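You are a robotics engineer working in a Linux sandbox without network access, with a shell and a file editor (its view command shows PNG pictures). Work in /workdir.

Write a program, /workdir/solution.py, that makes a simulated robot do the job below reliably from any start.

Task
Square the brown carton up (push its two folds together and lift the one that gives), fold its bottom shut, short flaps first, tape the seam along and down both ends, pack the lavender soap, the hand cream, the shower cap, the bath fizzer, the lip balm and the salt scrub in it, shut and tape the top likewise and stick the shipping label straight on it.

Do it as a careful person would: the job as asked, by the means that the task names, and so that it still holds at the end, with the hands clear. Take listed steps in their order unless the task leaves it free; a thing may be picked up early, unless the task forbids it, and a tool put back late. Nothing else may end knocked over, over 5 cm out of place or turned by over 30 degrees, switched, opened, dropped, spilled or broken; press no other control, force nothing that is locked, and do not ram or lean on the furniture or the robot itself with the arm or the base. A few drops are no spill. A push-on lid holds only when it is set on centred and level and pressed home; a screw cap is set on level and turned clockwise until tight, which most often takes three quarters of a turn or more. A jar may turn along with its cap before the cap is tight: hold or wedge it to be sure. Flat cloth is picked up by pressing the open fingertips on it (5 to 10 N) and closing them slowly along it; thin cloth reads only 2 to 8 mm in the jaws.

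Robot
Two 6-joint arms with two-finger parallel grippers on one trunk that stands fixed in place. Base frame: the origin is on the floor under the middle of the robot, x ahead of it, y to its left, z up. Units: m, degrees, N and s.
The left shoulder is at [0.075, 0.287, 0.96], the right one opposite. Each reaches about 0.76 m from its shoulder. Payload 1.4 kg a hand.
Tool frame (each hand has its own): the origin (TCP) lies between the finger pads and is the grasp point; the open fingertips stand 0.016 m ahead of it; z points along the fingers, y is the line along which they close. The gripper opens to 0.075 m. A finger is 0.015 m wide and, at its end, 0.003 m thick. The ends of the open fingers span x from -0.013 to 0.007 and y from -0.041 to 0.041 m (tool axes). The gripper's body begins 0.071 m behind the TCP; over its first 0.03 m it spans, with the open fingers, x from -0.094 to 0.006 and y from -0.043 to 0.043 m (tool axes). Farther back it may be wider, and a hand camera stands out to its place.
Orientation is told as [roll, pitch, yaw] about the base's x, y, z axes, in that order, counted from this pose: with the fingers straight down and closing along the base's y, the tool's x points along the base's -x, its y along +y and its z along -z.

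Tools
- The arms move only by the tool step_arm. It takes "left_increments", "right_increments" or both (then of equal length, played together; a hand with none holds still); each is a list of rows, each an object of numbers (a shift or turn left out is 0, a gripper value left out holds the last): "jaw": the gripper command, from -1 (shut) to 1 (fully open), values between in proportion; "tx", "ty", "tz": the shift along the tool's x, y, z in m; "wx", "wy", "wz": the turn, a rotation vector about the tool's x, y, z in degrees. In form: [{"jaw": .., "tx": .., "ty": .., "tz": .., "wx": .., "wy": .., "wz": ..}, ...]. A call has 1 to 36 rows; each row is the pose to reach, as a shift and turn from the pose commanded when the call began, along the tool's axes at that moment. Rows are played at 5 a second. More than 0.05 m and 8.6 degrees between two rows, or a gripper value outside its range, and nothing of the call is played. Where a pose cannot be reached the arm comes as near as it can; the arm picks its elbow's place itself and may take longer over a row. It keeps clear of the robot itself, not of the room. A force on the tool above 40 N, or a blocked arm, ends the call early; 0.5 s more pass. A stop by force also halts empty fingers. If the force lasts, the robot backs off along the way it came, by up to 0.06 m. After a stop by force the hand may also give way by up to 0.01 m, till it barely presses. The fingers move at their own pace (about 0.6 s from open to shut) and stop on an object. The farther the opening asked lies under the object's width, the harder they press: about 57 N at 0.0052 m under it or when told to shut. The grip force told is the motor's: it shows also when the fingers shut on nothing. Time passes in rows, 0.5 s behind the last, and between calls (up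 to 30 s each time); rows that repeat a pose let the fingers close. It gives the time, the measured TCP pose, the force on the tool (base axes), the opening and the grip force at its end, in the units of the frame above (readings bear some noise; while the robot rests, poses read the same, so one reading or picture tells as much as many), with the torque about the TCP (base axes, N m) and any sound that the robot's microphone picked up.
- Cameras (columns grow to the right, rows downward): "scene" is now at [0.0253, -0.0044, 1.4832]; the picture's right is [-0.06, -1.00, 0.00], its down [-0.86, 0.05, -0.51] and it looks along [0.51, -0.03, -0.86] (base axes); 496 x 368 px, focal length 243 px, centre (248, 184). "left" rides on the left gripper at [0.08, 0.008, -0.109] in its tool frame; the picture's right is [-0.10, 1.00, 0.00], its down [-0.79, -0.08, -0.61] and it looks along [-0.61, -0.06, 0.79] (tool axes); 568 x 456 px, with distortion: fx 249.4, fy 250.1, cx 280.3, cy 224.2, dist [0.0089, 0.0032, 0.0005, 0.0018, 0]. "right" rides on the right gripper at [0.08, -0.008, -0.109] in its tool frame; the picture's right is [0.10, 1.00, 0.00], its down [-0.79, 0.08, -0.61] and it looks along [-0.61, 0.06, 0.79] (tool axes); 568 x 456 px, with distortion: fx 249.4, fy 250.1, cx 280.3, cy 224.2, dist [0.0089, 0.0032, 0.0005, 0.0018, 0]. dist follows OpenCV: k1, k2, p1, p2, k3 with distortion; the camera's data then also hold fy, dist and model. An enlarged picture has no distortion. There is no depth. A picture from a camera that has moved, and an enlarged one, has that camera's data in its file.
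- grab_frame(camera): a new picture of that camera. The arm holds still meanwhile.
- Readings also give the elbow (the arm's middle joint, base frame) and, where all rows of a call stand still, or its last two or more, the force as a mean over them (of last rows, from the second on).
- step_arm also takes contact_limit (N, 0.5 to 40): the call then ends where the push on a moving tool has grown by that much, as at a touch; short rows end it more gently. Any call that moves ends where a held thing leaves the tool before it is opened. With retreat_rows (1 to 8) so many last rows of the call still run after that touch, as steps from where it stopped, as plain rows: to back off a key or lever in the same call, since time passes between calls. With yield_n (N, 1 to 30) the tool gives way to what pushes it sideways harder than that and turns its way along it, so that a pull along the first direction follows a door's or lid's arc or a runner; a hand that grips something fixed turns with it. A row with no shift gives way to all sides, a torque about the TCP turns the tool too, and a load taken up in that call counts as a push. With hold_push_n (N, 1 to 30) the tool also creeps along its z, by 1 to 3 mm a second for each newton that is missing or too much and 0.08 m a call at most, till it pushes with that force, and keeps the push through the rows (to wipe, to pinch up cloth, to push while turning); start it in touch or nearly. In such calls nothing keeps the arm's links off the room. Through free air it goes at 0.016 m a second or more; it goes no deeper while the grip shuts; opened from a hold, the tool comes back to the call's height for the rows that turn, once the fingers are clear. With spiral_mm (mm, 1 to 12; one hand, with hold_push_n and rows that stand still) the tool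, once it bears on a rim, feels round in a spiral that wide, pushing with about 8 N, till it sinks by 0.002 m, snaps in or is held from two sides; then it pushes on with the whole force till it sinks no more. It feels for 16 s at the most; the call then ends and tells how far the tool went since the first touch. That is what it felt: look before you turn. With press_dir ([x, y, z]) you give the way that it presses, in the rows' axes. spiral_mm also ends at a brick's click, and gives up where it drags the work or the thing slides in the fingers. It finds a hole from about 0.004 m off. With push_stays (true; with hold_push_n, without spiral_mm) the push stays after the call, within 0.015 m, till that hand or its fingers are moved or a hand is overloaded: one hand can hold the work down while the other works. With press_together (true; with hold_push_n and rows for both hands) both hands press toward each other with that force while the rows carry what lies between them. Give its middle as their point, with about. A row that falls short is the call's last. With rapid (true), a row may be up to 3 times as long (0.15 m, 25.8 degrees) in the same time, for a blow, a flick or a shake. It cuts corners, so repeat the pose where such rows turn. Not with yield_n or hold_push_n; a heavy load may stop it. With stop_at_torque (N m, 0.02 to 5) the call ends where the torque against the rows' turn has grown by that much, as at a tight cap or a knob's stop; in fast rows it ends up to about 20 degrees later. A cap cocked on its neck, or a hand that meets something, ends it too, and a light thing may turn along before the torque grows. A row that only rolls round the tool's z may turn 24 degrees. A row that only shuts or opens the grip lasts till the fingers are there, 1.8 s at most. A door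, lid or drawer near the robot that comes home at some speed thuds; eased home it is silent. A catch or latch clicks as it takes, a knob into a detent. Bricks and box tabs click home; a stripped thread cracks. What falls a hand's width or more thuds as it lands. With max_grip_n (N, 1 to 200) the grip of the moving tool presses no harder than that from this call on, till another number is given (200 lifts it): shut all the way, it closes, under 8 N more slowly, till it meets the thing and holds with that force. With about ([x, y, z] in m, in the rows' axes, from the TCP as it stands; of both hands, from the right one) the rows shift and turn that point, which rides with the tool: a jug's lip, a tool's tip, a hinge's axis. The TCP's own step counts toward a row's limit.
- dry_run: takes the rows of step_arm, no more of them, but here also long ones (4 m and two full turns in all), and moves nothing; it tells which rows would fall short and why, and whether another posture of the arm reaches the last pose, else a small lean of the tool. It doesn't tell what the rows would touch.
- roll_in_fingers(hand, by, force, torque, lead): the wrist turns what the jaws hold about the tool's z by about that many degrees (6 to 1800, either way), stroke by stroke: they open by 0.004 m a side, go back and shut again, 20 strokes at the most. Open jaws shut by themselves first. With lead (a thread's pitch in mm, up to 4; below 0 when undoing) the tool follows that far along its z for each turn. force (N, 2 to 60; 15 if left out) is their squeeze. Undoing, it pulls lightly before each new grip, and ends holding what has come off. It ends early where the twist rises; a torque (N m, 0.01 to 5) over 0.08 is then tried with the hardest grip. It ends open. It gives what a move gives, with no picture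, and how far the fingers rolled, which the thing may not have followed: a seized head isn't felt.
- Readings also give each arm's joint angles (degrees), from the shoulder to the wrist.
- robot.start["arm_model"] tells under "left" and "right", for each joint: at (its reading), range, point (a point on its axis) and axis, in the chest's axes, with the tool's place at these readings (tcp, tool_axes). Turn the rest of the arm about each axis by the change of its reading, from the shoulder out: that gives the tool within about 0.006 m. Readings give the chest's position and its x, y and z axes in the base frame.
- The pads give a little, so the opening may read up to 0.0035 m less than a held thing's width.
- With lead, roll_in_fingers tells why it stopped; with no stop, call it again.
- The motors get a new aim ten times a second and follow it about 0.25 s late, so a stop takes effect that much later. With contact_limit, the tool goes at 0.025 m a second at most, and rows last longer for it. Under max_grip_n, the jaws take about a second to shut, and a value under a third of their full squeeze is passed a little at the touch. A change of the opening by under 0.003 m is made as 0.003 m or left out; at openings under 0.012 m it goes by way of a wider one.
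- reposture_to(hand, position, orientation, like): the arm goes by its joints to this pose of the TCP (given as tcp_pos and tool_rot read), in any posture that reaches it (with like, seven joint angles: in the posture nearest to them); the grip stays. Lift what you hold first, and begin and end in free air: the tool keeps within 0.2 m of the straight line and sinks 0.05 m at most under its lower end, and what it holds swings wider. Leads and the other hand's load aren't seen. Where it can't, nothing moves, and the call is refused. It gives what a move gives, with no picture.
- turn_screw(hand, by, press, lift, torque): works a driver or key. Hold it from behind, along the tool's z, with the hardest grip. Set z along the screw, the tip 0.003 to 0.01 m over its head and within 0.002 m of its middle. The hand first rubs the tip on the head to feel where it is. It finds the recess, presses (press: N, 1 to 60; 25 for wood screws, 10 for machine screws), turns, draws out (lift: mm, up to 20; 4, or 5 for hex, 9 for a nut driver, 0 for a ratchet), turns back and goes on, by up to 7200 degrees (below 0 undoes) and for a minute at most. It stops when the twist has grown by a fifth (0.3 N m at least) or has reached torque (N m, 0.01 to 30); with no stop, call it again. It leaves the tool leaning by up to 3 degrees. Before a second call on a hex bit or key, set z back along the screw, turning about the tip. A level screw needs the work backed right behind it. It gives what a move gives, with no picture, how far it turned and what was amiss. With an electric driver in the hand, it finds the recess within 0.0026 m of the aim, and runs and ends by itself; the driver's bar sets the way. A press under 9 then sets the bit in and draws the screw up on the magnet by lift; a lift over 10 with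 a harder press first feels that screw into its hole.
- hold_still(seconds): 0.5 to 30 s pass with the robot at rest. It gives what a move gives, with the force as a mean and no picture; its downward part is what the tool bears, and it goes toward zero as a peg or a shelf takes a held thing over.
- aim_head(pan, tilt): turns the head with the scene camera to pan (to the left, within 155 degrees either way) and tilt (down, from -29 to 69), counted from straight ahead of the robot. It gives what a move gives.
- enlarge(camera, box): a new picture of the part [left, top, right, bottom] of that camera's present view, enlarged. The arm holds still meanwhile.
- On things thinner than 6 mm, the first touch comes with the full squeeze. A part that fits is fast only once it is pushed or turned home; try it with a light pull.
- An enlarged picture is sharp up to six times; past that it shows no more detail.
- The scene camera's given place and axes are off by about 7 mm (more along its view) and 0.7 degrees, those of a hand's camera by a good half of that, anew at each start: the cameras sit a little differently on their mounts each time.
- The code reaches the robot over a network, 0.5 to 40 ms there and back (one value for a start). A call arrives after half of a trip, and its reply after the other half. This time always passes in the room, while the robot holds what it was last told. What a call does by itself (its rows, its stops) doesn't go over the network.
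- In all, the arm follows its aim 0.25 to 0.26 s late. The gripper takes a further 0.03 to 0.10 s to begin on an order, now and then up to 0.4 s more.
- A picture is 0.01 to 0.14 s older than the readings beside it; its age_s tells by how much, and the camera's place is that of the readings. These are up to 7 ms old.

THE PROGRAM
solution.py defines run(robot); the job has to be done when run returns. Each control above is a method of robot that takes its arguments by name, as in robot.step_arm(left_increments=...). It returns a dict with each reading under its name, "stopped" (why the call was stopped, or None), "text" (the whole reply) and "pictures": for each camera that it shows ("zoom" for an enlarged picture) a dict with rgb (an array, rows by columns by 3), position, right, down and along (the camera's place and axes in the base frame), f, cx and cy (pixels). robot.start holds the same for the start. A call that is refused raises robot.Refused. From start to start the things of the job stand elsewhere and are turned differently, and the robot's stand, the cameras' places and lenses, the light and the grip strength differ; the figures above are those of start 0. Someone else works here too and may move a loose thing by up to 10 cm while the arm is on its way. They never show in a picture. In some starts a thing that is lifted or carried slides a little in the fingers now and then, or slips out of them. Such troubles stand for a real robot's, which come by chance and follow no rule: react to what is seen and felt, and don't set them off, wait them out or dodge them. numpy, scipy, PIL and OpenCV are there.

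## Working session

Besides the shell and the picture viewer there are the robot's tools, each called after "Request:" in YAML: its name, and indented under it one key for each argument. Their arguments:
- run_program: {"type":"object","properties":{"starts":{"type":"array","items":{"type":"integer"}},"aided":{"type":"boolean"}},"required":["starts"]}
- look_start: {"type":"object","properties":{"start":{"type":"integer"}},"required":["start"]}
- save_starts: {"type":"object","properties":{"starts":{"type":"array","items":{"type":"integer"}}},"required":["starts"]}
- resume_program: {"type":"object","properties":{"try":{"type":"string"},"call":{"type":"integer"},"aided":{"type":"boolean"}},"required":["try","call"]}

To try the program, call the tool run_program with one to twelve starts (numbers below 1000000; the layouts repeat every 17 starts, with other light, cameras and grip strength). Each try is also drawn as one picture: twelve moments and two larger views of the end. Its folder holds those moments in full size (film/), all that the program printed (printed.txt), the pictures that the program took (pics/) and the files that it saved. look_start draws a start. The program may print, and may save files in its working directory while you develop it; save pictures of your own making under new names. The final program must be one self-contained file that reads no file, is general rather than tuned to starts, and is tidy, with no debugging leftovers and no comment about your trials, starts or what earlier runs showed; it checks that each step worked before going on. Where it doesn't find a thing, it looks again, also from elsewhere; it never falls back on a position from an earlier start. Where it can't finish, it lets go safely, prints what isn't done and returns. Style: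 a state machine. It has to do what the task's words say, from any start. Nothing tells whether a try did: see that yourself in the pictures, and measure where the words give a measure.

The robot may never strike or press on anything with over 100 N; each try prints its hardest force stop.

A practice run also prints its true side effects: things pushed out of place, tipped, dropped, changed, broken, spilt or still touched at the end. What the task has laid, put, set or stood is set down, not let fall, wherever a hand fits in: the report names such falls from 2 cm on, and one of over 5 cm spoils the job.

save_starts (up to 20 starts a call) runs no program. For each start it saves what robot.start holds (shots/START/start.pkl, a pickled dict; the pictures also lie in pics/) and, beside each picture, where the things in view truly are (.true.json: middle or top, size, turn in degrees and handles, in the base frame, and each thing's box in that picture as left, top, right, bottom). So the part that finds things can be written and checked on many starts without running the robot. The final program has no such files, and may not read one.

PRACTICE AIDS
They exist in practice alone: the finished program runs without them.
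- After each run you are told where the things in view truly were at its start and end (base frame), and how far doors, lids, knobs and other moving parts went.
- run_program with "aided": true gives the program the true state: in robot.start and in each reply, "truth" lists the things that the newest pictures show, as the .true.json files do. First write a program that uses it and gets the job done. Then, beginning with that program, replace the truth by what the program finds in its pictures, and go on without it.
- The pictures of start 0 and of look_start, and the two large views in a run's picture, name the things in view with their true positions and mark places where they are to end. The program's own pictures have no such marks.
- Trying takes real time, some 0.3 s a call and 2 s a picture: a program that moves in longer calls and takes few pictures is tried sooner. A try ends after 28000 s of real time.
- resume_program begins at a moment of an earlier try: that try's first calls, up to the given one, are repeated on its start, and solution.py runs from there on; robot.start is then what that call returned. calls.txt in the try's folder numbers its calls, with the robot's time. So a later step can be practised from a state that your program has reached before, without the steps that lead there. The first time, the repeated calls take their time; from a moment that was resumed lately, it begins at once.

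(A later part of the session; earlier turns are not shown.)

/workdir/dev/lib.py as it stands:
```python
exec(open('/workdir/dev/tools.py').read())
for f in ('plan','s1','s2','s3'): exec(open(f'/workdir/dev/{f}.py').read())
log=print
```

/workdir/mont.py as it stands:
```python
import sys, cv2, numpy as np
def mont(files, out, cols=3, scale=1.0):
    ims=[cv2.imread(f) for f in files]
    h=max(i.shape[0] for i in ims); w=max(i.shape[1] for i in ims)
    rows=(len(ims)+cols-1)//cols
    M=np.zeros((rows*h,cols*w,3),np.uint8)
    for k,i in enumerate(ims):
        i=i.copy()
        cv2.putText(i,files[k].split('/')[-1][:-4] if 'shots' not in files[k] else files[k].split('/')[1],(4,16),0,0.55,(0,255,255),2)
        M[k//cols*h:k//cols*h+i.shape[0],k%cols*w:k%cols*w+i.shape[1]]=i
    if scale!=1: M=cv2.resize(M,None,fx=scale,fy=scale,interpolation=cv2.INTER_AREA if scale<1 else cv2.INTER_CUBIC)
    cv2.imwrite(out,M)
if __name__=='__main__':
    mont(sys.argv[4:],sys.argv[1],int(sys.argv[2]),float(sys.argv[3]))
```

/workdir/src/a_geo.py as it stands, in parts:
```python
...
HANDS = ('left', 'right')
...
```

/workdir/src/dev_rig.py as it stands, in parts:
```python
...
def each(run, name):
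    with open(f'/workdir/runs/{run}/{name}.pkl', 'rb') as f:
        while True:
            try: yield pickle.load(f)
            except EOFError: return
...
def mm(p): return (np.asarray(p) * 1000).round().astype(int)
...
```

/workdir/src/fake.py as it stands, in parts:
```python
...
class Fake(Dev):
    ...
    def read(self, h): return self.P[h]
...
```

Request:
run_program:
  starts: [11,1,8,9]
  aided: true

```text
start 11: the program ran to its end; ended at 248 s after 193 calls; force stops 0; side effects: pc carton front bottom is still touched; picture: runs/073_start11/film.png
truly, at the start (base frame, m): lavender soap middle [0.336, -0.424, 0.758], turned -1.0 degrees; brown carton inside top [0.382, 0.14, 0.818], turned -79.0 degrees; hand cream middle [0.356, -0.34, 0.759], turned -7.0 degrees; shower cap middle [0.342, -0.254, 0.757], turned -1.0 degrees; bath fizzer middle [0.457, -0.262, 0.762], turned -7.0 degrees; lip balm middle [0.459, -0.347, 0.754], turned -4.0 degrees; salt scrub middle [0.441, -0.428, 0.762], turned -4.0 degrees; shipping label middle [0.589, 0.221, 0.815], turned -99.0 degrees; brown carton front bottom flap middle [0.339, 0.132, 0.742], turned to 0.0 degrees (shut 90.0, open 0.0); brown carton back bottom flap middle [0.367, -0.015, 0.751], turned to 0.0 degrees (shut 90.0, open 0.0); brown carton left bottom flap middle [0.336, 0.167, 0.748], turned to 0.0 degrees (shut 90.0, open 0.0); brown carton right bottom flap middle [0.377, -0.049, 0.744], turned to -0.0 degrees (shut 90.0, open 0.0); gift tray middle [0.391, -0.342, 0.745], turned -4.0 degrees; brown carton back wall middle [0.454, 0.001, 0.751], turned to 178.0 degrees (shut 90.0, open 0.0); brown carton left wall middle [0.419, 0.183, 0.748], turned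 to 2.0 degrees (shut 90.0, open 0.0); brown carton right wall middle [0.461, -0.034, 0.744], turned to 2.0 degrees (shut 90.0, open 0.0)
truly, at the end (base frame, m): brown carton middle [0.35, 0.086, 0.866], turned -148.0 degrees; lavender soap middle [0.336, -0.424, 0.758], turned -1.0 degrees; brown carton inside top [0.391, 0.021, 0.911], turned -148.0 degrees; hand cream middle [0.356, -0.34, 0.759], turned -7.0 degrees; shower cap middle [0.342, -0.254, 0.757], turned -1.0 degrees; bath fizzer middle [0.457, -0.262, 0.762], turned -7.0 degrees; lip balm middle [0.459, -0.347, 0.754], turned -4.0 degrees; salt scrub middle [0.441, -0.428, 0.762], turned -4.0 degrees; shipping label middle [0.589, 0.221, 0.815], turned -99.0 degrees; brown carton right bottom flap middle [0.308, -0.029, 0.951], turned to 5.5 degrees (shut 90.0, open 0.0); brown carton front bottom flap middle [0.349, 0.086, 0.955], turned to -0.4 degrees (shut 90.0, open 0.0); brown carton left bottom flap middle [0.494, 0.088, 0.951], turned to 0.0 degrees (shut 90.0, open 0.0); brown carton right wall middle [0.306, -0.032, 0.866], turned to 98.9 degrees (shut 90.0, open 0.0); brown carton left wall middle [0.494, 0.088, 0.866], turned to 98.9 degrees (shut 90.0, open 0.0); brown carton back bottom flap middle [0.453, -0.035, 0.955], turned to -8.3 degrees (shut 90.0, open 0.0); brown carton right top flap middle [0.305, -0.032, 0.782], turned to 0.0 degrees (shut 90.0, open 0.0)
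truly, parts that move: brown carton front bottom flap turns from 90 (shut) to 0 (open) degrees: 0 at the start, -0.5 to 0 on the way, -0.4 at the end; brown carton back bottom flap turns from 90 (shut) to 0 (open) degrees: 0 at the start, -31 to 0 on the way, -8.3 at the end; brown carton left bottom flap turns from 90 (shut) to 0 (open) degrees: 0 at the start, 0 to 0 on the way, 0 at the end; brown carton right bottom flap turns from 90 (shut) to 0 (open) degrees: -0 at the start, -0 to 18.4 on the way, 5.5 at the end; brown carton back wall turns from 90 (shut) to 0 (open) degrees: 178 at the start, 45 to 178 on the way, 103.8 at the end; brown carton left wall turns from 90 (shut) to 0 (open) degrees: 2 at the start, 2 to 135 on the way, 98.9 at the end; brown carton right wall turns from 90 (shut) to 0 (open) degrees: 2 at the start, 2 to 135 on the way, 98.9 at the end; brown carton back top flap turns from 90 (shut) to 0 (open) degrees: 0 at the start, 0 to 0 on the way, -0 at the end
Trouble with folding the first short flap: the flap is caught

start 1: the program ran to its end; ended at 237 s after 187 calls; force stops 0; side effects: pc carton front bottom is still touched; picture: runs/073_start1/film.png
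truly, at the start (base frame, m): lavender soap middle [0.393, -0.239, 0.758], turned -93.0 degrees; brown carton inside top [0.456, 0.127, 0.818], turned -107.0 degrees; hand cream middle [0.476, -0.263, 0.759], turned -99.0 degrees; shower cap middle [0.562, -0.252, 0.757], turned -93.0 degrees; bath fizzer middle [0.551, -0.366, 0.762], turned -99.0 degrees; lip balm middle [0.465, -0.365, 0.754], turned -96.0 degrees; salt scrub middle [0.385, -0.344, 0.762], turned -96.0 degrees; shipping label middle [0.645, 0.304, 0.815], turned -96.0 degrees; brown carton back bottom flap middle [0.37, -0.003, 0.751], turned to 0.0 degrees (shut 90.0, open 0.0); brown carton right bottom flap middle [0.364, -0.038, 0.744], turned to -0.0 degrees (shut 90.0, open 0.0); brown carton right wall middle [0.445, -0.063, 0.744], turned to 2.0 degrees (shut 90.0, open 0.0); brown carton front bottom flap middle [0.414, 0.14, 0.742], turned to 0.0 degrees (shut 90.0, open 0.0); gift tray middle [0.472, -0.298, 0.745], turned -96.0 degrees; brown carton back wall middle [0.455, -0.029, 0.751], turned to 178.0 degrees (shut 90.0, open 0.0); brown carton left bottom flap middle [0.428, 0.173, 0.748], turned to 0.0 degrees (shut 90.0, open 0.0); brown carton right top flap middle [0.526, -0.088, 0.744], turned to -0.0 degrees (shut 90.0, open 0.0)
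truly, at the end (base frame, m): brown carton middle [0.374, 0.08, 0.867], turned -146.0 degrees; lavender soap middle [0.393, -0.239, 0.758], turned -93.0 degrees; brown carton inside top [0.417, 0.016, 0.911], turned -146.0 degrees; hand cream middle [0.476, -0.263, 0.759], turned -99.0 degrees; shower cap middle [0.562, -0.252, 0.757], turned -93.0 degrees; bath fizzer middle [0.551, -0.366, 0.762], turned -99.0 degrees; lip balm middle [0.465, -0.365, 0.754], turned -96.0 degrees; salt scrub middle [0.385, -0.344, 0.762], turned -96.0 degrees; shipping label middle [0.645, 0.304, 0.815], turned -96.0 degrees; brown carton right bottom flap middle [0.312, -0.052, 0.951], turned to 0.5 degrees (shut 90.0, open 0.0); brown carton left bottom flap middle [0.498, 0.072, 0.952], turned to 0.0 degrees (shut 90.0, open 0.0); brown carton front bottom flap middle [0.374, 0.081, 0.955], turned to -0.6 degrees (shut 90.0, open 0.0); brown carton right wall middle [0.312, -0.052, 0.866], turned to 79.5 degrees (shut 90.0, open 0.0); brown carton left wall middle [0.498, 0.072, 0.867], turned to 79.5 degrees (shut 90.0, open 0.0); brown carton back bottom flap middle [0.437, -0.063, 0.955], turned to -3.6 degrees (shut 90.0, open 0.0); brown carton right top flap middle [0.311, -0.052, 0.782], turned to 0.0 degrees (shut 90.0, open 0.0)
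truly, parts that move: brown carton back bottom flap turns from 90 (shut) to 0 (open) degrees: 0 at the start, -26.7 to 2.7 on the way, -3.6 at the end; brown carton right bottom flap turns from 90 (shut) to 0 (open) degrees: -0 at the start, -0 to 0.5 on the way, 0.5 at the end; brown carton right wall turns from 90 (shut) to 0 (open) degrees: 2 at the start, 2 to 135 on the way, 79.5 at the end; brown carton front bottom flap turns from 90 (shut) to 0 (open) degrees: 0 at the start, -0.6 to 0.6 on the way, -0.6 at the end; brown carton back wall turns from 90 (shut) to 0 (open) degrees: 178 at the start, 45 to 178 on the way, 100.5 at the end; brown carton left bottom flap turns from 90 (shut) to 0 (open) degrees: 0 at the start, 0 to 0 on the way, 0 at the end; brown carton right top flap turns from 90 (shut) to 0 (open) degrees: -0 at the start, -0 to -0 on the way, 0 at the end; brown carton back top flap turns from 90 (shut) to 0 (open) degrees: 0 at the start, 0 to 0.1 on the way, 0.1 at the end
Trouble with folding the first short flap: the flap is caught

start 8: the program ran to its end; ended at 232 s after 186 calls; force stops 0; side effects: pc carton front bottom is still touched; picture: runs/073_start8/film.png
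truly, at the start (base frame, m): brown carton middle [0.396, 0.1, 0.742], turned -68.0 degrees; lavender soap middle [0.515, -0.368, 0.758], turned 90.0 degrees; brown carton inside top [0.355, 0.083, 0.818], turned -68.0 degrees; hand cream middle [0.431, -0.349, 0.759], turned 84.0 degrees; shower cap middle [0.345, -0.364, 0.757], turned 90.0 degrees; bath fizzer middle [0.351, -0.25, 0.762], turned 84.0 degrees; lip balm middle [0.436, -0.246, 0.754], turned 87.0 degrees; salt scrub middle [0.517, -0.263, 0.762], turned 87.0 degrees; shipping label middle [0.605, 0.296, 0.815], turned -93.0 degrees; gift tray middle [0.432, -0.314, 0.745], turned 87.0 degrees; brown carton left bottom flap middle [0.304, 0.1, 0.748], turned to 0.0 degrees (shut 90.0, open 0.0); brown carton front bottom flap middle [0.314, 0.066, 0.742], turned to 0.0 degrees (shut 90.0, open 0.0); brown carton left wall middle [0.383, 0.132, 0.748], turned to 2.0 degrees (shut 90.0, open 0.0); brown carton right bottom flap middle [0.387, -0.103, 0.744], turned to -0.0 degrees (shut 90.0, open 0.0); brown carton back bottom flap middle [0.37, -0.072, 0.751], turned to 0.0 degrees (shut 90.0, open 0.0); brown carton back wall middle [0.453, -0.039, 0.751], turned to 178.0 degrees (shut 90.0, open 0.0)
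truly, at the end (base frame, m): brown carton middle [0.351, 0.081, 0.867], turned -147.0 degrees; lavender soap middle [0.515, -0.368, 0.758], turned 90.0 degrees; brown carton inside top [0.393, 0.017, 0.911], turned -147.0 degrees; hand cream middle [0.431, -0.349, 0.759], turned 84.0 degrees; shower cap middle [0.345, -0.364, 0.757], turned 90.0 degrees; bath fizzer middle [0.351, -0.25, 0.762], turned 84.0 degrees; lip balm middle [0.436, -0.246, 0.754], turned 87.0 degrees; salt scrub middle [0.517, -0.263, 0.762], turned 87.0 degrees; shipping label middle [0.605, 0.296, 0.815], turned -93.0 degrees; brown carton right bottom flap middle [0.288, -0.049, 0.951], turned to 1.1 degrees (shut 90.0, open 0.0); brown carton left bottom flap middle [0.476, 0.072, 0.951], turned to -0.4 degrees (shut 90.0, open 0.0); brown carton front bottom flap middle [0.351, 0.082, 0.955], turned to -0.3 degrees (shut 90.0, open 0.0); brown carton right wall middle [0.288, -0.05, 0.866], turned to 79.9 degrees (shut 90.0, open 0.0); brown carton left wall middle [0.475, 0.072, 0.867], turned to 79.9 degrees (shut 90.0, open 0.0); brown carton back bottom flap middle [0.413, -0.062, 0.955], turned to -3.9 degrees (shut 90.0, open 0.0); brown carton right top flap middle [0.288, -0.05, 0.782], turned to 0.0 degrees (shut 90.0, open 0.0)
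truly, parts that move: brown carton left bottom flap turns from 90 (shut) to 0 (open) degrees: 0 at the start, -0.4 to 0 on the way, -0.4 at the end; brown carton front bottom flap turns from 90 (shut) to 0 (open) degrees: 0 at the start, -0.3 to 0.5 on the way, -0.3 at the end; brown carton left wall turns from 90 (shut) to 0 (open) degrees: 2 at the start, 2 to 135 on the way, 79.9 at the end; brown carton right bottom flap turns from 90 (shut) to 0 (open) degrees: -0 at the start, -0 to 1.1 on the way, 1.1 at the end; brown carton back bottom flap turns from 90 (shut) to 0 (open) degrees: 0 at the start, -30.5 to 2.3 on the way, -3.9 at the end; brown carton back wall turns from 90 (shut) to 0 (open) degrees: 178 at the start, 45 to 178 on the way, 102.6 at the end; brown carton back top flap turns from 90 (shut) to 0 (open) degrees: 0 at the start, 0 to 0 on the way, 0 at the end; brown carton front top flap turns from 90 (shut) to 0 (open) degrees: 0 at the start, 0 to 1.8 on the way, 1.2 at the end
Trouble with folding the first short flap: the flap is caught

start 9: the program ran to its end; ended at 449 s after 327 calls; force stops 0; side effects: pc carton back bottom is still touched; pc carton front bottom is still touched; pc gun is still touched; picture: runs/073_start9/film.png
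truly, at the start (base frame, m): lavender soap middle [0.305, -0.203, 0.758], turned -107.0 degrees; brown carton inside top [0.336, 0.148, 0.818], turned -74.0 degrees; hand cream middle [0.379, -0.247, 0.759], turned -113.0 degrees; shower cap middle [0.466, -0.257, 0.757], turned -107.0 degrees; bath fizzer middle [0.426, -0.365, 0.762], turned -113.0 degrees; lip balm middle [0.344, -0.343, 0.754], turned -110.0 degrees; salt scrub middle [0.271, -0.303, 0.762], turned -110.0 degrees; shipping label middle [0.543, 0.267, 0.815], turned -98.0 degrees; gift tray middle [0.367, -0.28, 0.745], turned -110.0 degrees; brown carton front bottom flap middle [0.294, 0.136, 0.742], turned to 0.0 degrees (shut 90.0, open 0.0); brown carton left bottom flap middle [0.288, 0.171, 0.748], turned to 0.0 degrees (shut 90.0, open 0.0); brown carton back bottom flap middle [0.334, -0.008, 0.751], turned to 0.0 degrees (shut 90.0, open 0.0); brown carton right bottom flap middle [0.347, -0.041, 0.744], turned to -0.0 degrees (shut 90.0, open 0.0); brown carton left wall middle [0.37, 0.194, 0.748], turned to 2.0 degrees (shut 90.0, open 0.0); brown carton back wall middle [0.419, 0.015, 0.751], turned to 178.0 degrees (shut 90.0, open 0.0); brown carton left top flap middle [0.451, 0.217, 0.748], turned to 0.0 degrees (shut 90.0, open 0.0)
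truly, at the end (base frame, m): brown carton middle [0.365, 0.082, 0.866], turned -146.0 degrees; lavender soap middle [0.305, -0.203, 0.758], turned -107.0 degrees; brown carton inside top [0.408, 0.019, 0.911], turned -146.0 degrees; hand cream middle [0.379, -0.247, 0.759], turned -113.0 degrees; shower cap middle [0.466, -0.257, 0.757], turned -107.0 degrees; bath fizzer middle [0.426, -0.365, 0.762], turned -113.0 degrees; lip balm middle [0.344, -0.343, 0.754], turned -110.0 degrees; salt scrub middle [0.271, -0.303, 0.762], turned -110.0 degrees; shipping label middle [0.543, 0.267, 0.815], turned -98.0 degrees; brown carton back bottom flap middle [0.426, -0.016, 0.917], turned to 90.3 degrees (shut 90.0, open 0.0); brown carton front bottom flap middle [0.386, 0.05, 0.917], turned to 90.3 degrees (shut 90.0, open 0.0); brown carton left bottom flap middle [0.467, 0.059, 0.913], turned to 90.0 degrees (shut 90.0, open 0.0); red tape gun middle [0.261, -0.079, 1.074], turned -33.0 degrees; brown carton right bottom flap middle [0.346, -0.025, 0.913], turned to 90.0 degrees (shut 90.0, open 0.0); brown carton back wall middle [0.448, -0.047, 0.866], turned to 91.6 degrees (shut 90.0, open 0.0); brown carton right wall middle [0.314, -0.045, 0.866], turned to 88.4 degrees (shut 90.0, open 0.0)
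truly, parts that move: brown carton front bottom flap turns from 90 (shut) to 0 (open) degrees: 0 at the start, -1.6 to 90.3 on the way, 90.3 at the end; brown carton left bottom flap turns from 90 (shut) to 0 (open) degrees: 0 at the start, 0 to 130.2 on the way, 90 at the end; brown carton back bottom flap turns from 90 (shut) to 0 (open) degrees: 0 at the start, -13.2 to 90.3 on the way, 90.3 at the end; brown carton right bottom flap turns from 90 (shut) to 0 (open) degrees: -0 at the start, -0 to 125.9 on the way, 90 at the end; brown carton left wall turns from 90 (shut) to 0 (open) degrees: 2 at the start, 2 to 135 on the way, 88.4 at the end; brown carton back wall turns from 90 (shut) to 0 (open) degrees: 178 at the start, 45 to 178 on the way, 91.6 at the end; brown carton left top flap turns from 90 (shut) to 0 (open) degrees: 0 at the start, 0 to 0 on the way, 0 at the end; brown carton back top flap turns from 90 (shut) to 0 (open) degrees: 0 at the start, -0.3 to 1.5 on the way, -0.3 at the end
Trouble with taping the seam: an arm is in the way of the other
```

```bash
cd /workdir; for s in 11 1 8; do sed -n '/== stand/,$p' runs/073_start$s/log.txt | grep -v -e choose -e 'tape gun'; done; sed -n '/== stand/,$p' runs/073_start9/log.txt
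```

```text
== stand call 136 t 164 cpu 31
   stand (-0.02, 20, 42, -1)
      [138] see carton: 394 99 7 79 5 -12 -1 -3 r0.72 n282 | true 395 95 7 80 0 0 0 0
[143] pinched r [312  39 932] e[11  1 12] 4d F[ 0  1 -2] w4
      [144] snap 407 104 4 74 0 -31 0 0
   call 148 | stopped in row 4 (right hand): CONTACT
[148] stood r [420 -52 984] e[ 7  4 -3] 2d F[3 2 0] w2
      [149] snap 421 33 32 69 0 0 0 -2
      [154] see carton: 422 37 31 70 -0 0 1 -10 r0.60 n550 (249) (-21) | true 419 35 31 69 0 0 0 -8
== ready_gun call 154 t 189 cpu 34
[163] gun l [-234   32  -18] e[1 0 1] 0d F[ 0 -1  0] w22
== near_flap call 170 t 209 cpu 35
   trace right 2.0 36/50 42/28 44/22 45/19 46/17 47/14 48/11 49/9 48/20 47/16 44/15 51/12 61/10 50/10
   pinch (np.float64(-0.085), -15, -90)
      [172] see carton: 422 37 31 70 -0 1 2 -10 r0.60 n505 | true 419 35 31 69 0 0 0 -8
[175] pinch l [481 156 966] e[0 1 0] 0d F[ 3 -2 -1] w3
      [181] see carton: 375 14 32 76 -0 0 1 -9 r0.58 n476 (205) (153) | true 372 12 32 76 0 -0 nan -8
      [182] see carton: 375 14 32 76 -1 -0 -0 -9 r0.60 n952 (426) (425) | true 371 12 32 76 0 -0 nan -8
   trace right 2.7 30/31 34/30 36/23 37/18 38/14 38/13 39/11 28/10 36/21 35/16 43/14 58/16 46/13 49/11
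   check  right room [29. 34. 35. 36. 37. 38. 39. 30.] apart [60 60 60 60 55 46 37 45]
[191] 13 l [ 83  76 227] e[ 1 -1  0] 0d F[-1 -3  0] w3 | r [-109   36  207] e[ -7  -2 -20] 4d F[7 0 0] w32
TROUBLE near_flap the flap is caught
[193]  l [424 131 967] e[0 0 0] 0d F[-4 -1 -7] w3 | r [254 -20 941] e[  8   4 -13] 1d F[ 0 -2  0] w32
== stand call 135 t 163 cpu 28
   stand (-0.02, 30, 42, -1)
      [137] see carton: 431 67 -8 79 2 -15 -1 2 r0.70 n302 | true 429 66 -8 80 0 0 -0 0
[142] pinched r [330  34 923] e[5 0 7] 3d F[-1  0  0] w3
      [143] snap 434 117 -12 55 0 -27 -0 1
   call 147 | stopped in row 6 (right hand): CONTACT
[147] stood r [446 -55 978] e[ 6  3 -6] 2d F[3 3 0] w3
      [148] snap 440 25 32 75 0 1 -0 3
      [153] see carton: 441 28 32 74 0 1 1 -4 r0.63 n521 (250) (-31) | true 439 28 32 75 nan 1 -0 -4
== ready_gun call 153 t 189 cpu 31
[162] gun l [-234   32  -20] e[ 1  0 -1] 0d F[ 0  0 -1] w22
== near_flap call 169 t 211 cpu 32
   trace right 2.1 37/47 43/28 44/22 46/18 47/16 48/14 49/11 50/8 50/19 49/15 46/15 55/12 57/10 44/10
   pinch (np.float64(-0.085), -20, -90)
      [171] see carton: 441 28 32 74 1 1 1 -4 r0.61 n478 | true 439 28 32 75 0 1 -0 -4
[174] pinch l [494 147 967] e[1 1 1] 0d F[ 4 -2  0] w3
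      [180] see carton: 404 7 34 76 1 0 0 -4 r0.62 n474 (225) (225) | true 401 6 34 77 0 -0 -0 -4
   trace right 2.9 28/31 22/15 23/19 24/21 26/17 27/14 28/13 29/9 29/18 38/16 47/14 56/12 56/11 43/9
   check  right room [27. 21. 23. 25. 26. 27. 29. 30.] apart [60 60 60 60 60 56 47 37]
TROUBLE near_flap the flap is caught
[187]  l [448 129 967] e[0 0 0] 0d F[-2  2 -2] w3 | r [289 -31 940] e[ 12   5 -15] 3d F[1 1 0] w32
== stand call 134 t 157 cpu 25
   stand (-0.02, 20, 42, -1)
      [136] see carton: 407 97 10 81 2 -12 -1 0 r0.75 n329 | true 406 97 11 80 0 0 0 0
[141] pinched r [327  37 924] e[8 3 8] 4d F[0 0 1] w3
      [142] snap 407 124 7 66 0 -30 0 0
   call 146 | stopped in row 4 (right hand): CONTACT
[146] stood r [417 -50 980] e[ 6  2 -9] 2d F[2 2 0] w3
      [147] snap 422 31 32 68 0 0 0 2
      [152] see carton: 424 34 30 68 0 0 1 -4 r0.65 n544 (270) (-13) | true 421 31 30 68 0 0 0 -4
== ready_gun call 152 t 182 cpu 28
[161] gun l [-233   32  -19] e[2 0 0] 0d F[1 1 0] w22
== near_flap call 168 t 203 cpu 29
   trace right 2.0 35/51 42/28 43/22 45/19 46/17 46/14 47/11 48/9 47/20 46/16 43/15 50/12 59/10 51/10
   pinch (np.float64(-0.085), -20, -90)
      [170] see carton: 424 34 30 69 1 1 1 -4 r0.64 n507 | true 421 31 30 68 0 0 0 -4
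[173] pinch l [489 152 965] e[ 1  0 -1] 1d F[-2  1  0] w3
      [179] see carton: 381 13 33 77 -0 -1 -1 -4 r0.65 n473 (239) (73) | true 377 10 33 77 -0 0 nan -4
   trace right 2.8 29/31 21/15 23/17 24/17 24/17 25/15 26/13 27/9 27/15 34/16 42/14 59/16 47/12 50/10
   check  right room [28. 21. 23. 24. 25. 27. 28. 28.] apart [60 60 60 60 60 53 45 35]
TROUBLE near_flap the flap is caught
[186]  l [425 131 966] e[0 0 0] 0d F[0 0 0] w3 | r [264 -20 938] e[ 11   8 -17] 3d F[0 2 1] w32
== stand call 136 t 165 cpu 30
   choose stand_up right 39 room 25 clear 8 apart 60
   stand (-0.04, 20, 57, -1)
      [138] see carton: 342 82 4 79 6 -12 0 -2 r0.70 n232 | true 343 76 3 80 0 0 -0 0
[143] pinched r [255   7 933] e[9 1 4] 3d F[0 1 1] w6
      [144] snap 349 87 1 74 0 -13 -0 1
   call 148 | stopped in row 3 (right hand): CONTACT
[148] stood r [399 -70 992] e[5 0 3] 2d F[3 2 0] w2
      [149] snap 402 19 34 76 0 1 -0 2
   choose off_flap right 6 room 18 clear 60 apart 60
      [154] see carton: 404 21 34 75 0 2 -1 1 r0.63 n523 (249) (-11) | true 401 19 34 76 0 1 -0 2
== ready_gun call 154 t 189 cpu 33
      [156] see tape gun: 516 402 -11 r0.79 n178 | true 513 401 -11
[159] gun l [-234   32  -19] e[1 0 0] 0d F[-1 -2 -5] w22
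== near_flap call 166 t 206 cpu 34
   trace right 2.1 44/42 50/25 52/21 53/20 54/17 56/15 56/14 57/11 46/18 45/14 42/15 49/12 59/11 52/9
   choose pinch left 5 room 28 clear 60 apart -1
   pinch (np.float64(-0.085), -40, -90)
   choose off_flap left 6 room 22 clear 60 apart 60
      [168] see carton: 404 21 34 75 0 2 -1 0 r0.60 n471 | true 401 19 34 76 0 1 -0 2
      [169] see carton: 404 21 34 75 0 2 -1 0 r0.62 n942 | true 401 19 34 76 0 1 -0 2
[172] pinch l [449 141 966] e[-1  0  0] 0d F[ 1 -2  0] w3
      [178] see carton: 372 8 34 78 0 1 -0 0 r0.60 n437 (195) (197) | true 369 6 34 79 0 -0 nan 1
   trace right 7.0 28/32 20/15 21/17 23/17 23/17 24/14 25/11 23/15 24/17 36/15 44/14 51/11 48/7 46/2
   check  right room [27. 20. 21. 23. 24. 25. 26. 25.] apart [60 50 42 36 30 25 17 10]
[185] 13 l [ 86  76 227] e[2 0 0] 0d F[-3 -2  2] w3 | r [-103   39  228] e[-1  1  0] 1d F[6 0 1] w32
      [188] snap 386 15 34 92 0 -1 35 1
[189] 45 l [ 86  76 227] e[ 2 -1  0] 1d F[-5 -2  1] w3 | r [-75  42 214] e[-1  4 -1] 1d F[ 5 -1 -3] w33
[191] 60 l [ 85  74 228] e[ 1 -2  0] 1d F[-3  3 -3] w3 | r [-56  32 212] e[ 7 -6  8] 3d F[ 3  0 -4] w0
[192] 75 l [ 84  75 228] e[ 0 -1  1] 1d F[-4  3 -4] w3 | r [-51  29 195] e[5 0 4] 2d F[ 3  0 -2] w0
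[194] 105 l [ 83  77 228] e[-1  1  0] 1d F[-1  3 -3] w3 | r [-57   4 160] e[ 0  0 -2] 0d F[ 0  0 -3] w0
[196] 131 l [ 81  78 228] e[-3  1  0] 1d F[-1  2 -5] w3 | r [-62   1 142] e[4 1 2] 1d F[-4  0 -3] w0
      [197] snap 370 10 32 87 0 -0 126 1
   choose off_flap left 6 room 19 clear 60 apart 60
      [204] see carton: 376 7 33 86 0 -0 65 -2 r0.66 n501 (256) (255) | true 373 5 33 87 0 -1 66 -1
== far_flap call 204 t 263 cpu 47
   trace left 0.9 18/27 19/16 20/17 21/19 23/22 24/25 26/28 29/28 32/18 38/16 29/13 19/21 22/14 32/13
   choose pinch right 114 room 40 clear 60 apart 44
   pinch (np.float64(-0.05500000000000001), 25, 90)
   choose off_flap right 6 room 32 clear 60 apart 60
      [206] see carton: 376 6 33 86 0 -1 66 -1 r0.60 n489 | true 373 5 33 87 0 -1 66 -1
[209] pinch r [366 -91 966] e[-2  0  0] 0d F[-1 -1 -3] w3
      [215] see carton: 391 17 34 86 0 -1 63 0 r0.59 n478 (205) (211) | true 388 15 34 87 0 -1 65 -0
      [216] see carton: 391 16 34 86 1 -1 63 -0 r0.62 n958 (448) (451) | true 388 15 34 87 0 -1 65 -0
   trace left 0.6 17/27 19/16 20/17 21/19 22/22 24/25 26/28 29/32 32/18 37/20 28/21 29/17 31/13 32/13
   check  left room [17. 19. 20. 21. 22. 24. 26. 29.] apart [60 53 49 46 44 44 44 44]
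[223] 13 l [102 -37 228] e[0 1 0] 0d F[-1 -5  1] w0 | r [-60 -75 226] e[-5  0 -1] 1d F[-1  0 -8] w3
      [226] snap 377 9 34 93 26 -1 65 0
[227] 45 l [ 76 -39 217] e[ 3 -1  2] 1d F[-5  2 -5] w0 | r [-62 -74 225] e[-6  0 -2] 1d F[ 3 -1 -6] w3
[228] 60 l [ 72 -46 212] e[ 8 -8  8] 3d F[-5  0 -5] w0 | r [-62 -75 225] e[-6 -1 -2] 1d F[ 2  1 -9] w3
[229] 75 l [ 60 -34 192] e[ 4 -5  1] 2d F[-4  4 -3] w0 | r [-62 -74 225] e[-6  0 -2] 1d F[ 3  0 -5] w3
[231] 105 l [ 51  -4 162] e[-6  1  0] 2d F[ 1 -1 -2] w0 | r [-60 -73 225] e[-5  2 -2] 1d F[ 6  0 -5] w3
[233] 131 l [ 66   1 140] e[0 1 1] 0d F[ 2  1 -4] w0 | r [-58 -73 225] e[-2  1 -2] 1d F[ 2 -1 -5] w3
      [234] snap 384 18 35 87 130 -1 64 -0
   choose off_flap right 6 room 32 clear 60 apart 60
      [241] see carton: 398 21 34 86 68 -1 62 0 r0.67 n480 (252) (250) | true 395 20 34 87 66 -1 64 0
== right_flap call 241 t 315 cpu 63
   choose plan_edge right 433 room 14 clear 13 apart 26
[246] bar l [ 60  20 173] e[ 2 -2  5] 1d F[-1 -1 -4] w0 | r [ 85 -36 294] e[-1 -3  2] 1d F[ 0  1 -1] w0
      [247] snap 394 19 33 87 99 -1 108 0
[255] 24 l [ 60  18 173] e[ 2 -4  5] 2d F[ 0 -1 -5] w0 | r [ 83   5 253] e[-3  7  2] 3d F[  1  -4 -12] w0
   choose leave left 2 room 16 clear -2 apart 28
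[260] 52 l [ 94 311 243] e[ 4  0 -1] 1d F[-2  1  0] w0 | r [ 84  26 220] e[-1 -1 -8] 2d F[-2  0 -4] w0
      [261] snap 396 18 32 88 87 -1 89 66
[264] 86 l [ 93 311 243] e[ 4  0 -1] 1d F[-1  2 -1] w0 | r [ 94  42 191] e[ 9 -1 16] 4d F[  5   1 -14] w0
      [265] snap 397 27 32 88 89 -1 90 83
      [269] see carton: 398 26 32 86 84 -0 87 40 r0.69 n437 (237) (235) | true 397 25 32 87 83 -1 88 nan
== left_flap call 269 t 358 cpu 67
   choose plan_edge left 366 room 31 clear 19 apart 60
[279] 24 l [  6  18 243] e[-1  1 -5] 1d F[  2   1 -10] w0 | r [-273 -249  245] e[0 0 1] 1d F[-1  0  0] w0
[282] 52 l [  8 -11 221] e[ 1  2 -5] 2d F[ 3  0 -4] w0 | r [-273 -249  245] e[0 0 1] 1d F[0 0 0] w0
      [283] snap 393 34 32 89 88 62 88 33
[286] 86 l [  8 -30 186] e[ 1 -1  9] 2d F[  2  -1 -18] w0 | r [-273 -249  245] e[0 0 1] 1d F[ 0  0 -1] w0
      [287] snap 398 26 32 89 90 90 90 33
      [291] see carton: 403 25 32 87 89 50 84 33 r0.69 n408 (221) (222) | true 401 23 32 89 87 46 86 nan
== tape call 291 t 386 cpu 71
   choose shut_long right 28 room 33 clear 21 apart 17
   trace left 0.0 41/37 41/34 42/31 42/28 42/24 42/20 41/15
[295] shut l [-49  21 184] e[1 0 2] 0d F[-1  0 -7] w0 | r [-277 -245  245] e[0 0 1] 1d F[-1  0  0] w0
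      [296] snap 406 17 34 88 90 90 90 33
[302] shut l [-49  21 184] e[1 0 2] 0d F[ 0  1 -8] w0 | r [ 28   3 187] e[-1  2  1] 1d F[  3   1 -13] w65
      [303] snap 405 17 34 88 90 90 90 90
   choose back_off left 5 room 41 clear 22 apart 33
      [309] see tape gun: 433 363 -55 r0.84 n154 | true 433 361 -55
[312] gun l [-180   32  -20] e[ 0  0 -1] 0d F[ 0  3 -2] w22
      [316] see carton: 404 16 34 85 35 92 86 90 r0.59 n78 | true 405 18 34 88 90 90 nan 90
      [317] see carton: 372 32 21 82 89 76 90 90 r0.77 n70 | true 405 18 34 88 90 90 nan 90
[320] ('hover', (np.float64(-0.1435), 0.1295, 0)) l [-144   -1  130] e[-1 -1  1] 0d F[-1 -1 -2] w22 | r [ 31  10 187] e[-2  3  1] 1d F[  2   0 -16] w65
   call 321 | heard: rip
[321] [-0.126  0.13   0.   ] l [-124   -2  131] e[ 2 -2  2] 1d F[5 1 2] w22 | r [ 31  10 187] e[-2  3  1] 1d F[  0   0 -15] w65
[322] [-0.126  0.13   0.   ] l [-124   -2  131] e[ 2 -2  1] 1d F[5 3 0] w22 | r [ 31  10 187] e[-2  3  1] 1d F[  0   1 -15] w65
      [323] snap 406 17 34 88 90 90 nan 90
   call 324 | heard: rip
[324] [-0.126  0.145  0.   ] l [-124   -5  148] e[ 0 -5  3] 1d F[ 4 -1  1] w22 | r [ 31  10 187] e[-2  3  1] 1d F[ -1   0 -14] w65
[325] [-0.126  0.158  0.   ] l [-124   -4  162] e[-1 -4  4] 1d F[4 0 3] w22 | r [ 31  10 187] e[-2  3  1] 1d F[  0   0 -15] w65
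[326] [-0.126  0.17   0.   ] l [-123   -1  173] e[ 1 -1  3] 1d F[ 4  3 -1] w22 | r [ 31  10 187] e[-2  3  1] 1d F[  1   1 -15] w65
   call 327 | left hand out of reach, approached as far as the arm can: row 4 (row 4: the arm would meet the other arm; short by 0.006 m and 0.0 degrees)
TROUBLE tape an arm is in the way of the other
[327]  l [310 -55 938] e[0 0 0] 0d F[-1  1  1] w22 | r [424  42 927] e[-3  1  1] 1d F[  0   0 -15] w65
```

```bash
cd /workdir; tail -14 runs/073_start8/calls.txt | cut -c1-200; python3 mont.py pics/m.png 2 1 runs/073_start8/film/11_* runs/073_start11/film/11_* $(ls runs/073_start9/pics/*zoom.png | tail -1) runs/073_start9/film/11_*; ls runs/073_start8 runs/073_start8/film
```

```text
173 213.4 s step_arm
174 214.3 s step_arm
175 215.2 s step_arm
176 216.2 s step_arm
177 217.1 s step_arm
178 217.8 s step_arm
179 217.8 s enlarge
180 227.1 s step_arm
181 227.8 s step_arm
182 228.6 s step_arm
183 229.3 s step_arm
184 230.0 s step_arm
185 230.9 s step_arm
186 231.7 s step_arm
runs/073_start8:
cal.pkl
calls.txt
film
film.png
fits.pkl
log.txt
pics
printed.txt
solution.py
states.pkl

runs/073_start8/film:
00_0s.png
01_16s.png
02_30s.png
03_52s.png
04_73s.png
05_92s.png
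06_104s.png
07_123s.png
08_144s.png
09_174s.png
10_197s.png
11_232s.png
```

View /workdir/runs/073_start8/film.png

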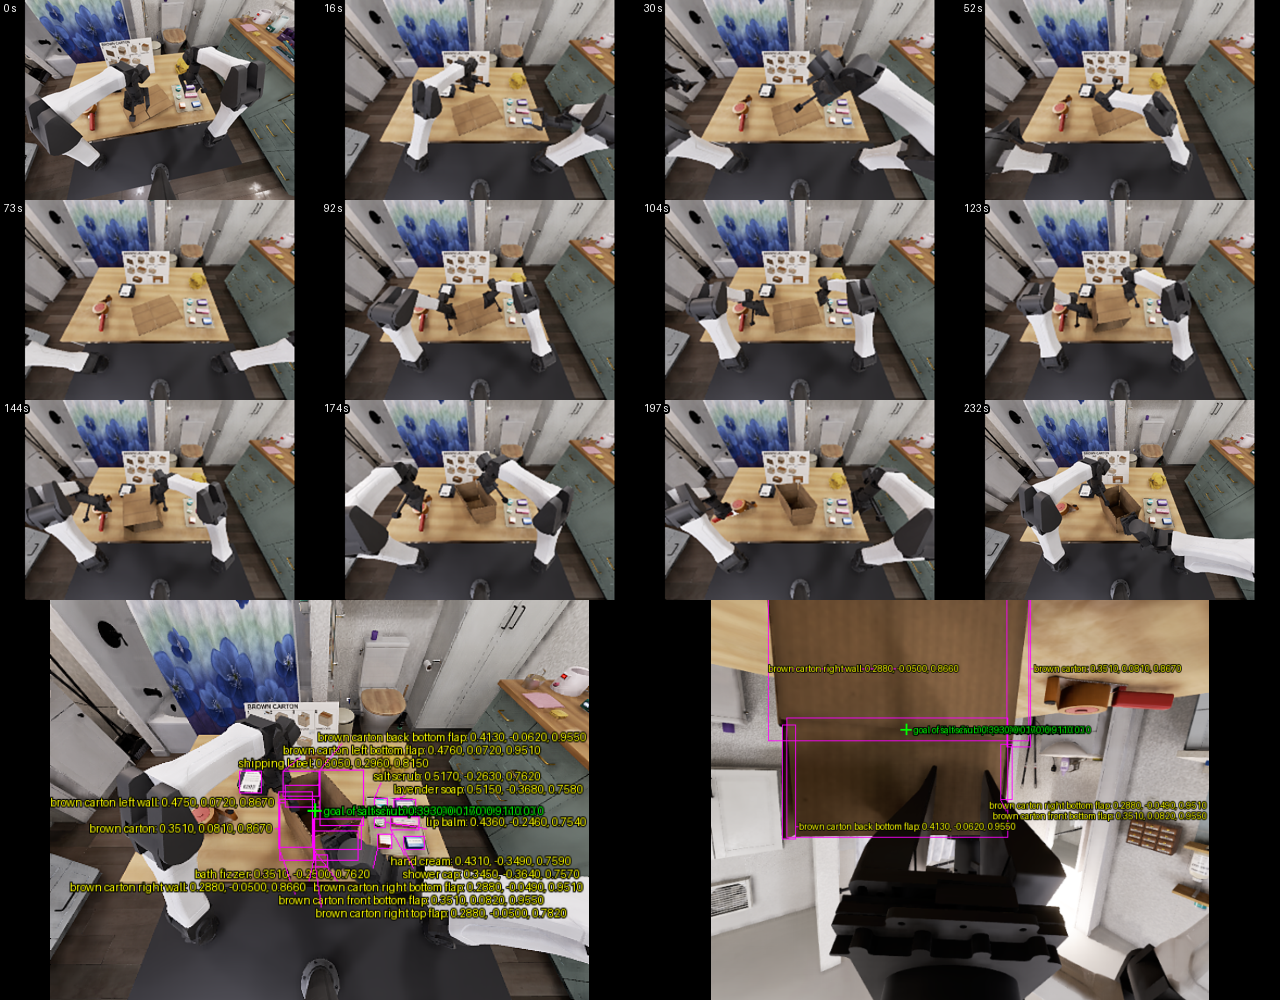

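```bash
cd /workdir/src; cat > /tmp/t.py <<'E'
exec(open('/workdir/src/lib.py').read())
for run in ('072_start8','073_start11','073_start1','073_start8','073_start9'):
    print(run)
    for d in list(each(run,'states'))[3:]:
        print('  ',d['state'],*[f"{h} {mm(d['stamp'][3*k:3*k+3]+d['SHIFT'][h]-d['sent'][h][:3,3])}" for k,h in enumerate(HANDS)])
E
python3 /tmp/t.py; grep -h 'call' /workdir/runs/073_start8/log.txt | grep -v ==
```

```text
072_start8
   lay_out left [ 1  1 -1] right [ 0  0 -3]
   square left [ 1  1 -1] right [ 0  0 -3]
   overbend left [-1  2 -2] right [ 0  2 -3]
   stand left [ 3  1 -1] right [3 2 0]
   ready_gun left [2 1 0] right [ 1  1 -1]
   far_flap left [1 1 0] right [ 0  1 -1]
073_start11
   lay_out left [-1 -1 -1] right [ 1 -1 -3]
   square left [-1 -1 -1] right [ 1 -1 -3]
   overbend left [-1  0 -1] right [ 0  2 -2]
   stand left [ 1  2 -1] right [1 2 0]
   ready_gun left [ 0  1 -1] right [ 6  5 -8]
   near_flap left [ 0  0 -5] right [ 5  5 -8]
073_start1
   lay_out left [ 0  1 -3] right [ 0 -1 -2]
   square left [ 0  1 -3] right [ 0 -1 -2]
   overbend left [ 0 -1 -2] right [-1 -1 -3]
   stand left [ 2  3 -1] right [-1  0 -1]
   ready_gun left [ 1  3 -1] right [  7   5 -18]
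   near_flap left [ 2  1 -5] right [  6   6 -18]
073_start8
   lay_out left [ 0 -1 -1] right [ 0  0 -3]
   square left [ 0 -1 -1] right [ 0  0 -3]
   overbend left [-1  1 -2] right [ 0  2 -3]
   stand left [ 3  1 -1] right [ 2  3 -1]
   ready_gun left [ 3  1 -1] right [  4   6 -14]
   near_flap left [ 5 -2 -4] right [  3   5 -14]
073_start9
   lay_out left [-1  0 -1] right [-1 -2 -2]
   square left [-1  0 -1] right [-1 -2 -2]
   overbend left [ 0 -1  0] right [ 0 -1 -1]
   stand left [ 1  0 -1] right [ 0 -1 -1]
   ready_gun left [2 0 0] right [ 1 -1  1]
   near_flap left [ 2 -1 -3] right [ 0 -1  1]
   far_flap left [ 3  1 -1] right [ 0 -2  1]
   right_flap left [2 0 0] right [-1 -1  1]
   left_flap left [ 3  2 -1] right [1 0 0]
   tape left [ 3  0 -1] right [0 0 0]
   call 87 | stopped in row 4 (left hand): CONTACT
   call 88 | stopped in row 5 (right hand): CONTACT
   call 146 | stopped in row 4 (right hand): CONTACT
```

```bash
cd /workdir/src; wc -l *.py
```

```text
   204 a_geo.py
   167 b_plan.py
   183 c_arms.py
    26 d_carton.py
    93 dev_rig.py
   239 e_eyes.py
   117 f_fit.py
    65 fake.py
    37 g_shapes.py
   253 h_bench.py
   198 i_square.py
   196 j_flaps.py
   142 k_tape.py
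    76 l_flip.py
    59 lib.py
    81 m_pack.py
    60 n_label.py
   178 o_job.py
     4 x1.py
    15 x2.py
     2 x3.py
  2395 total
```

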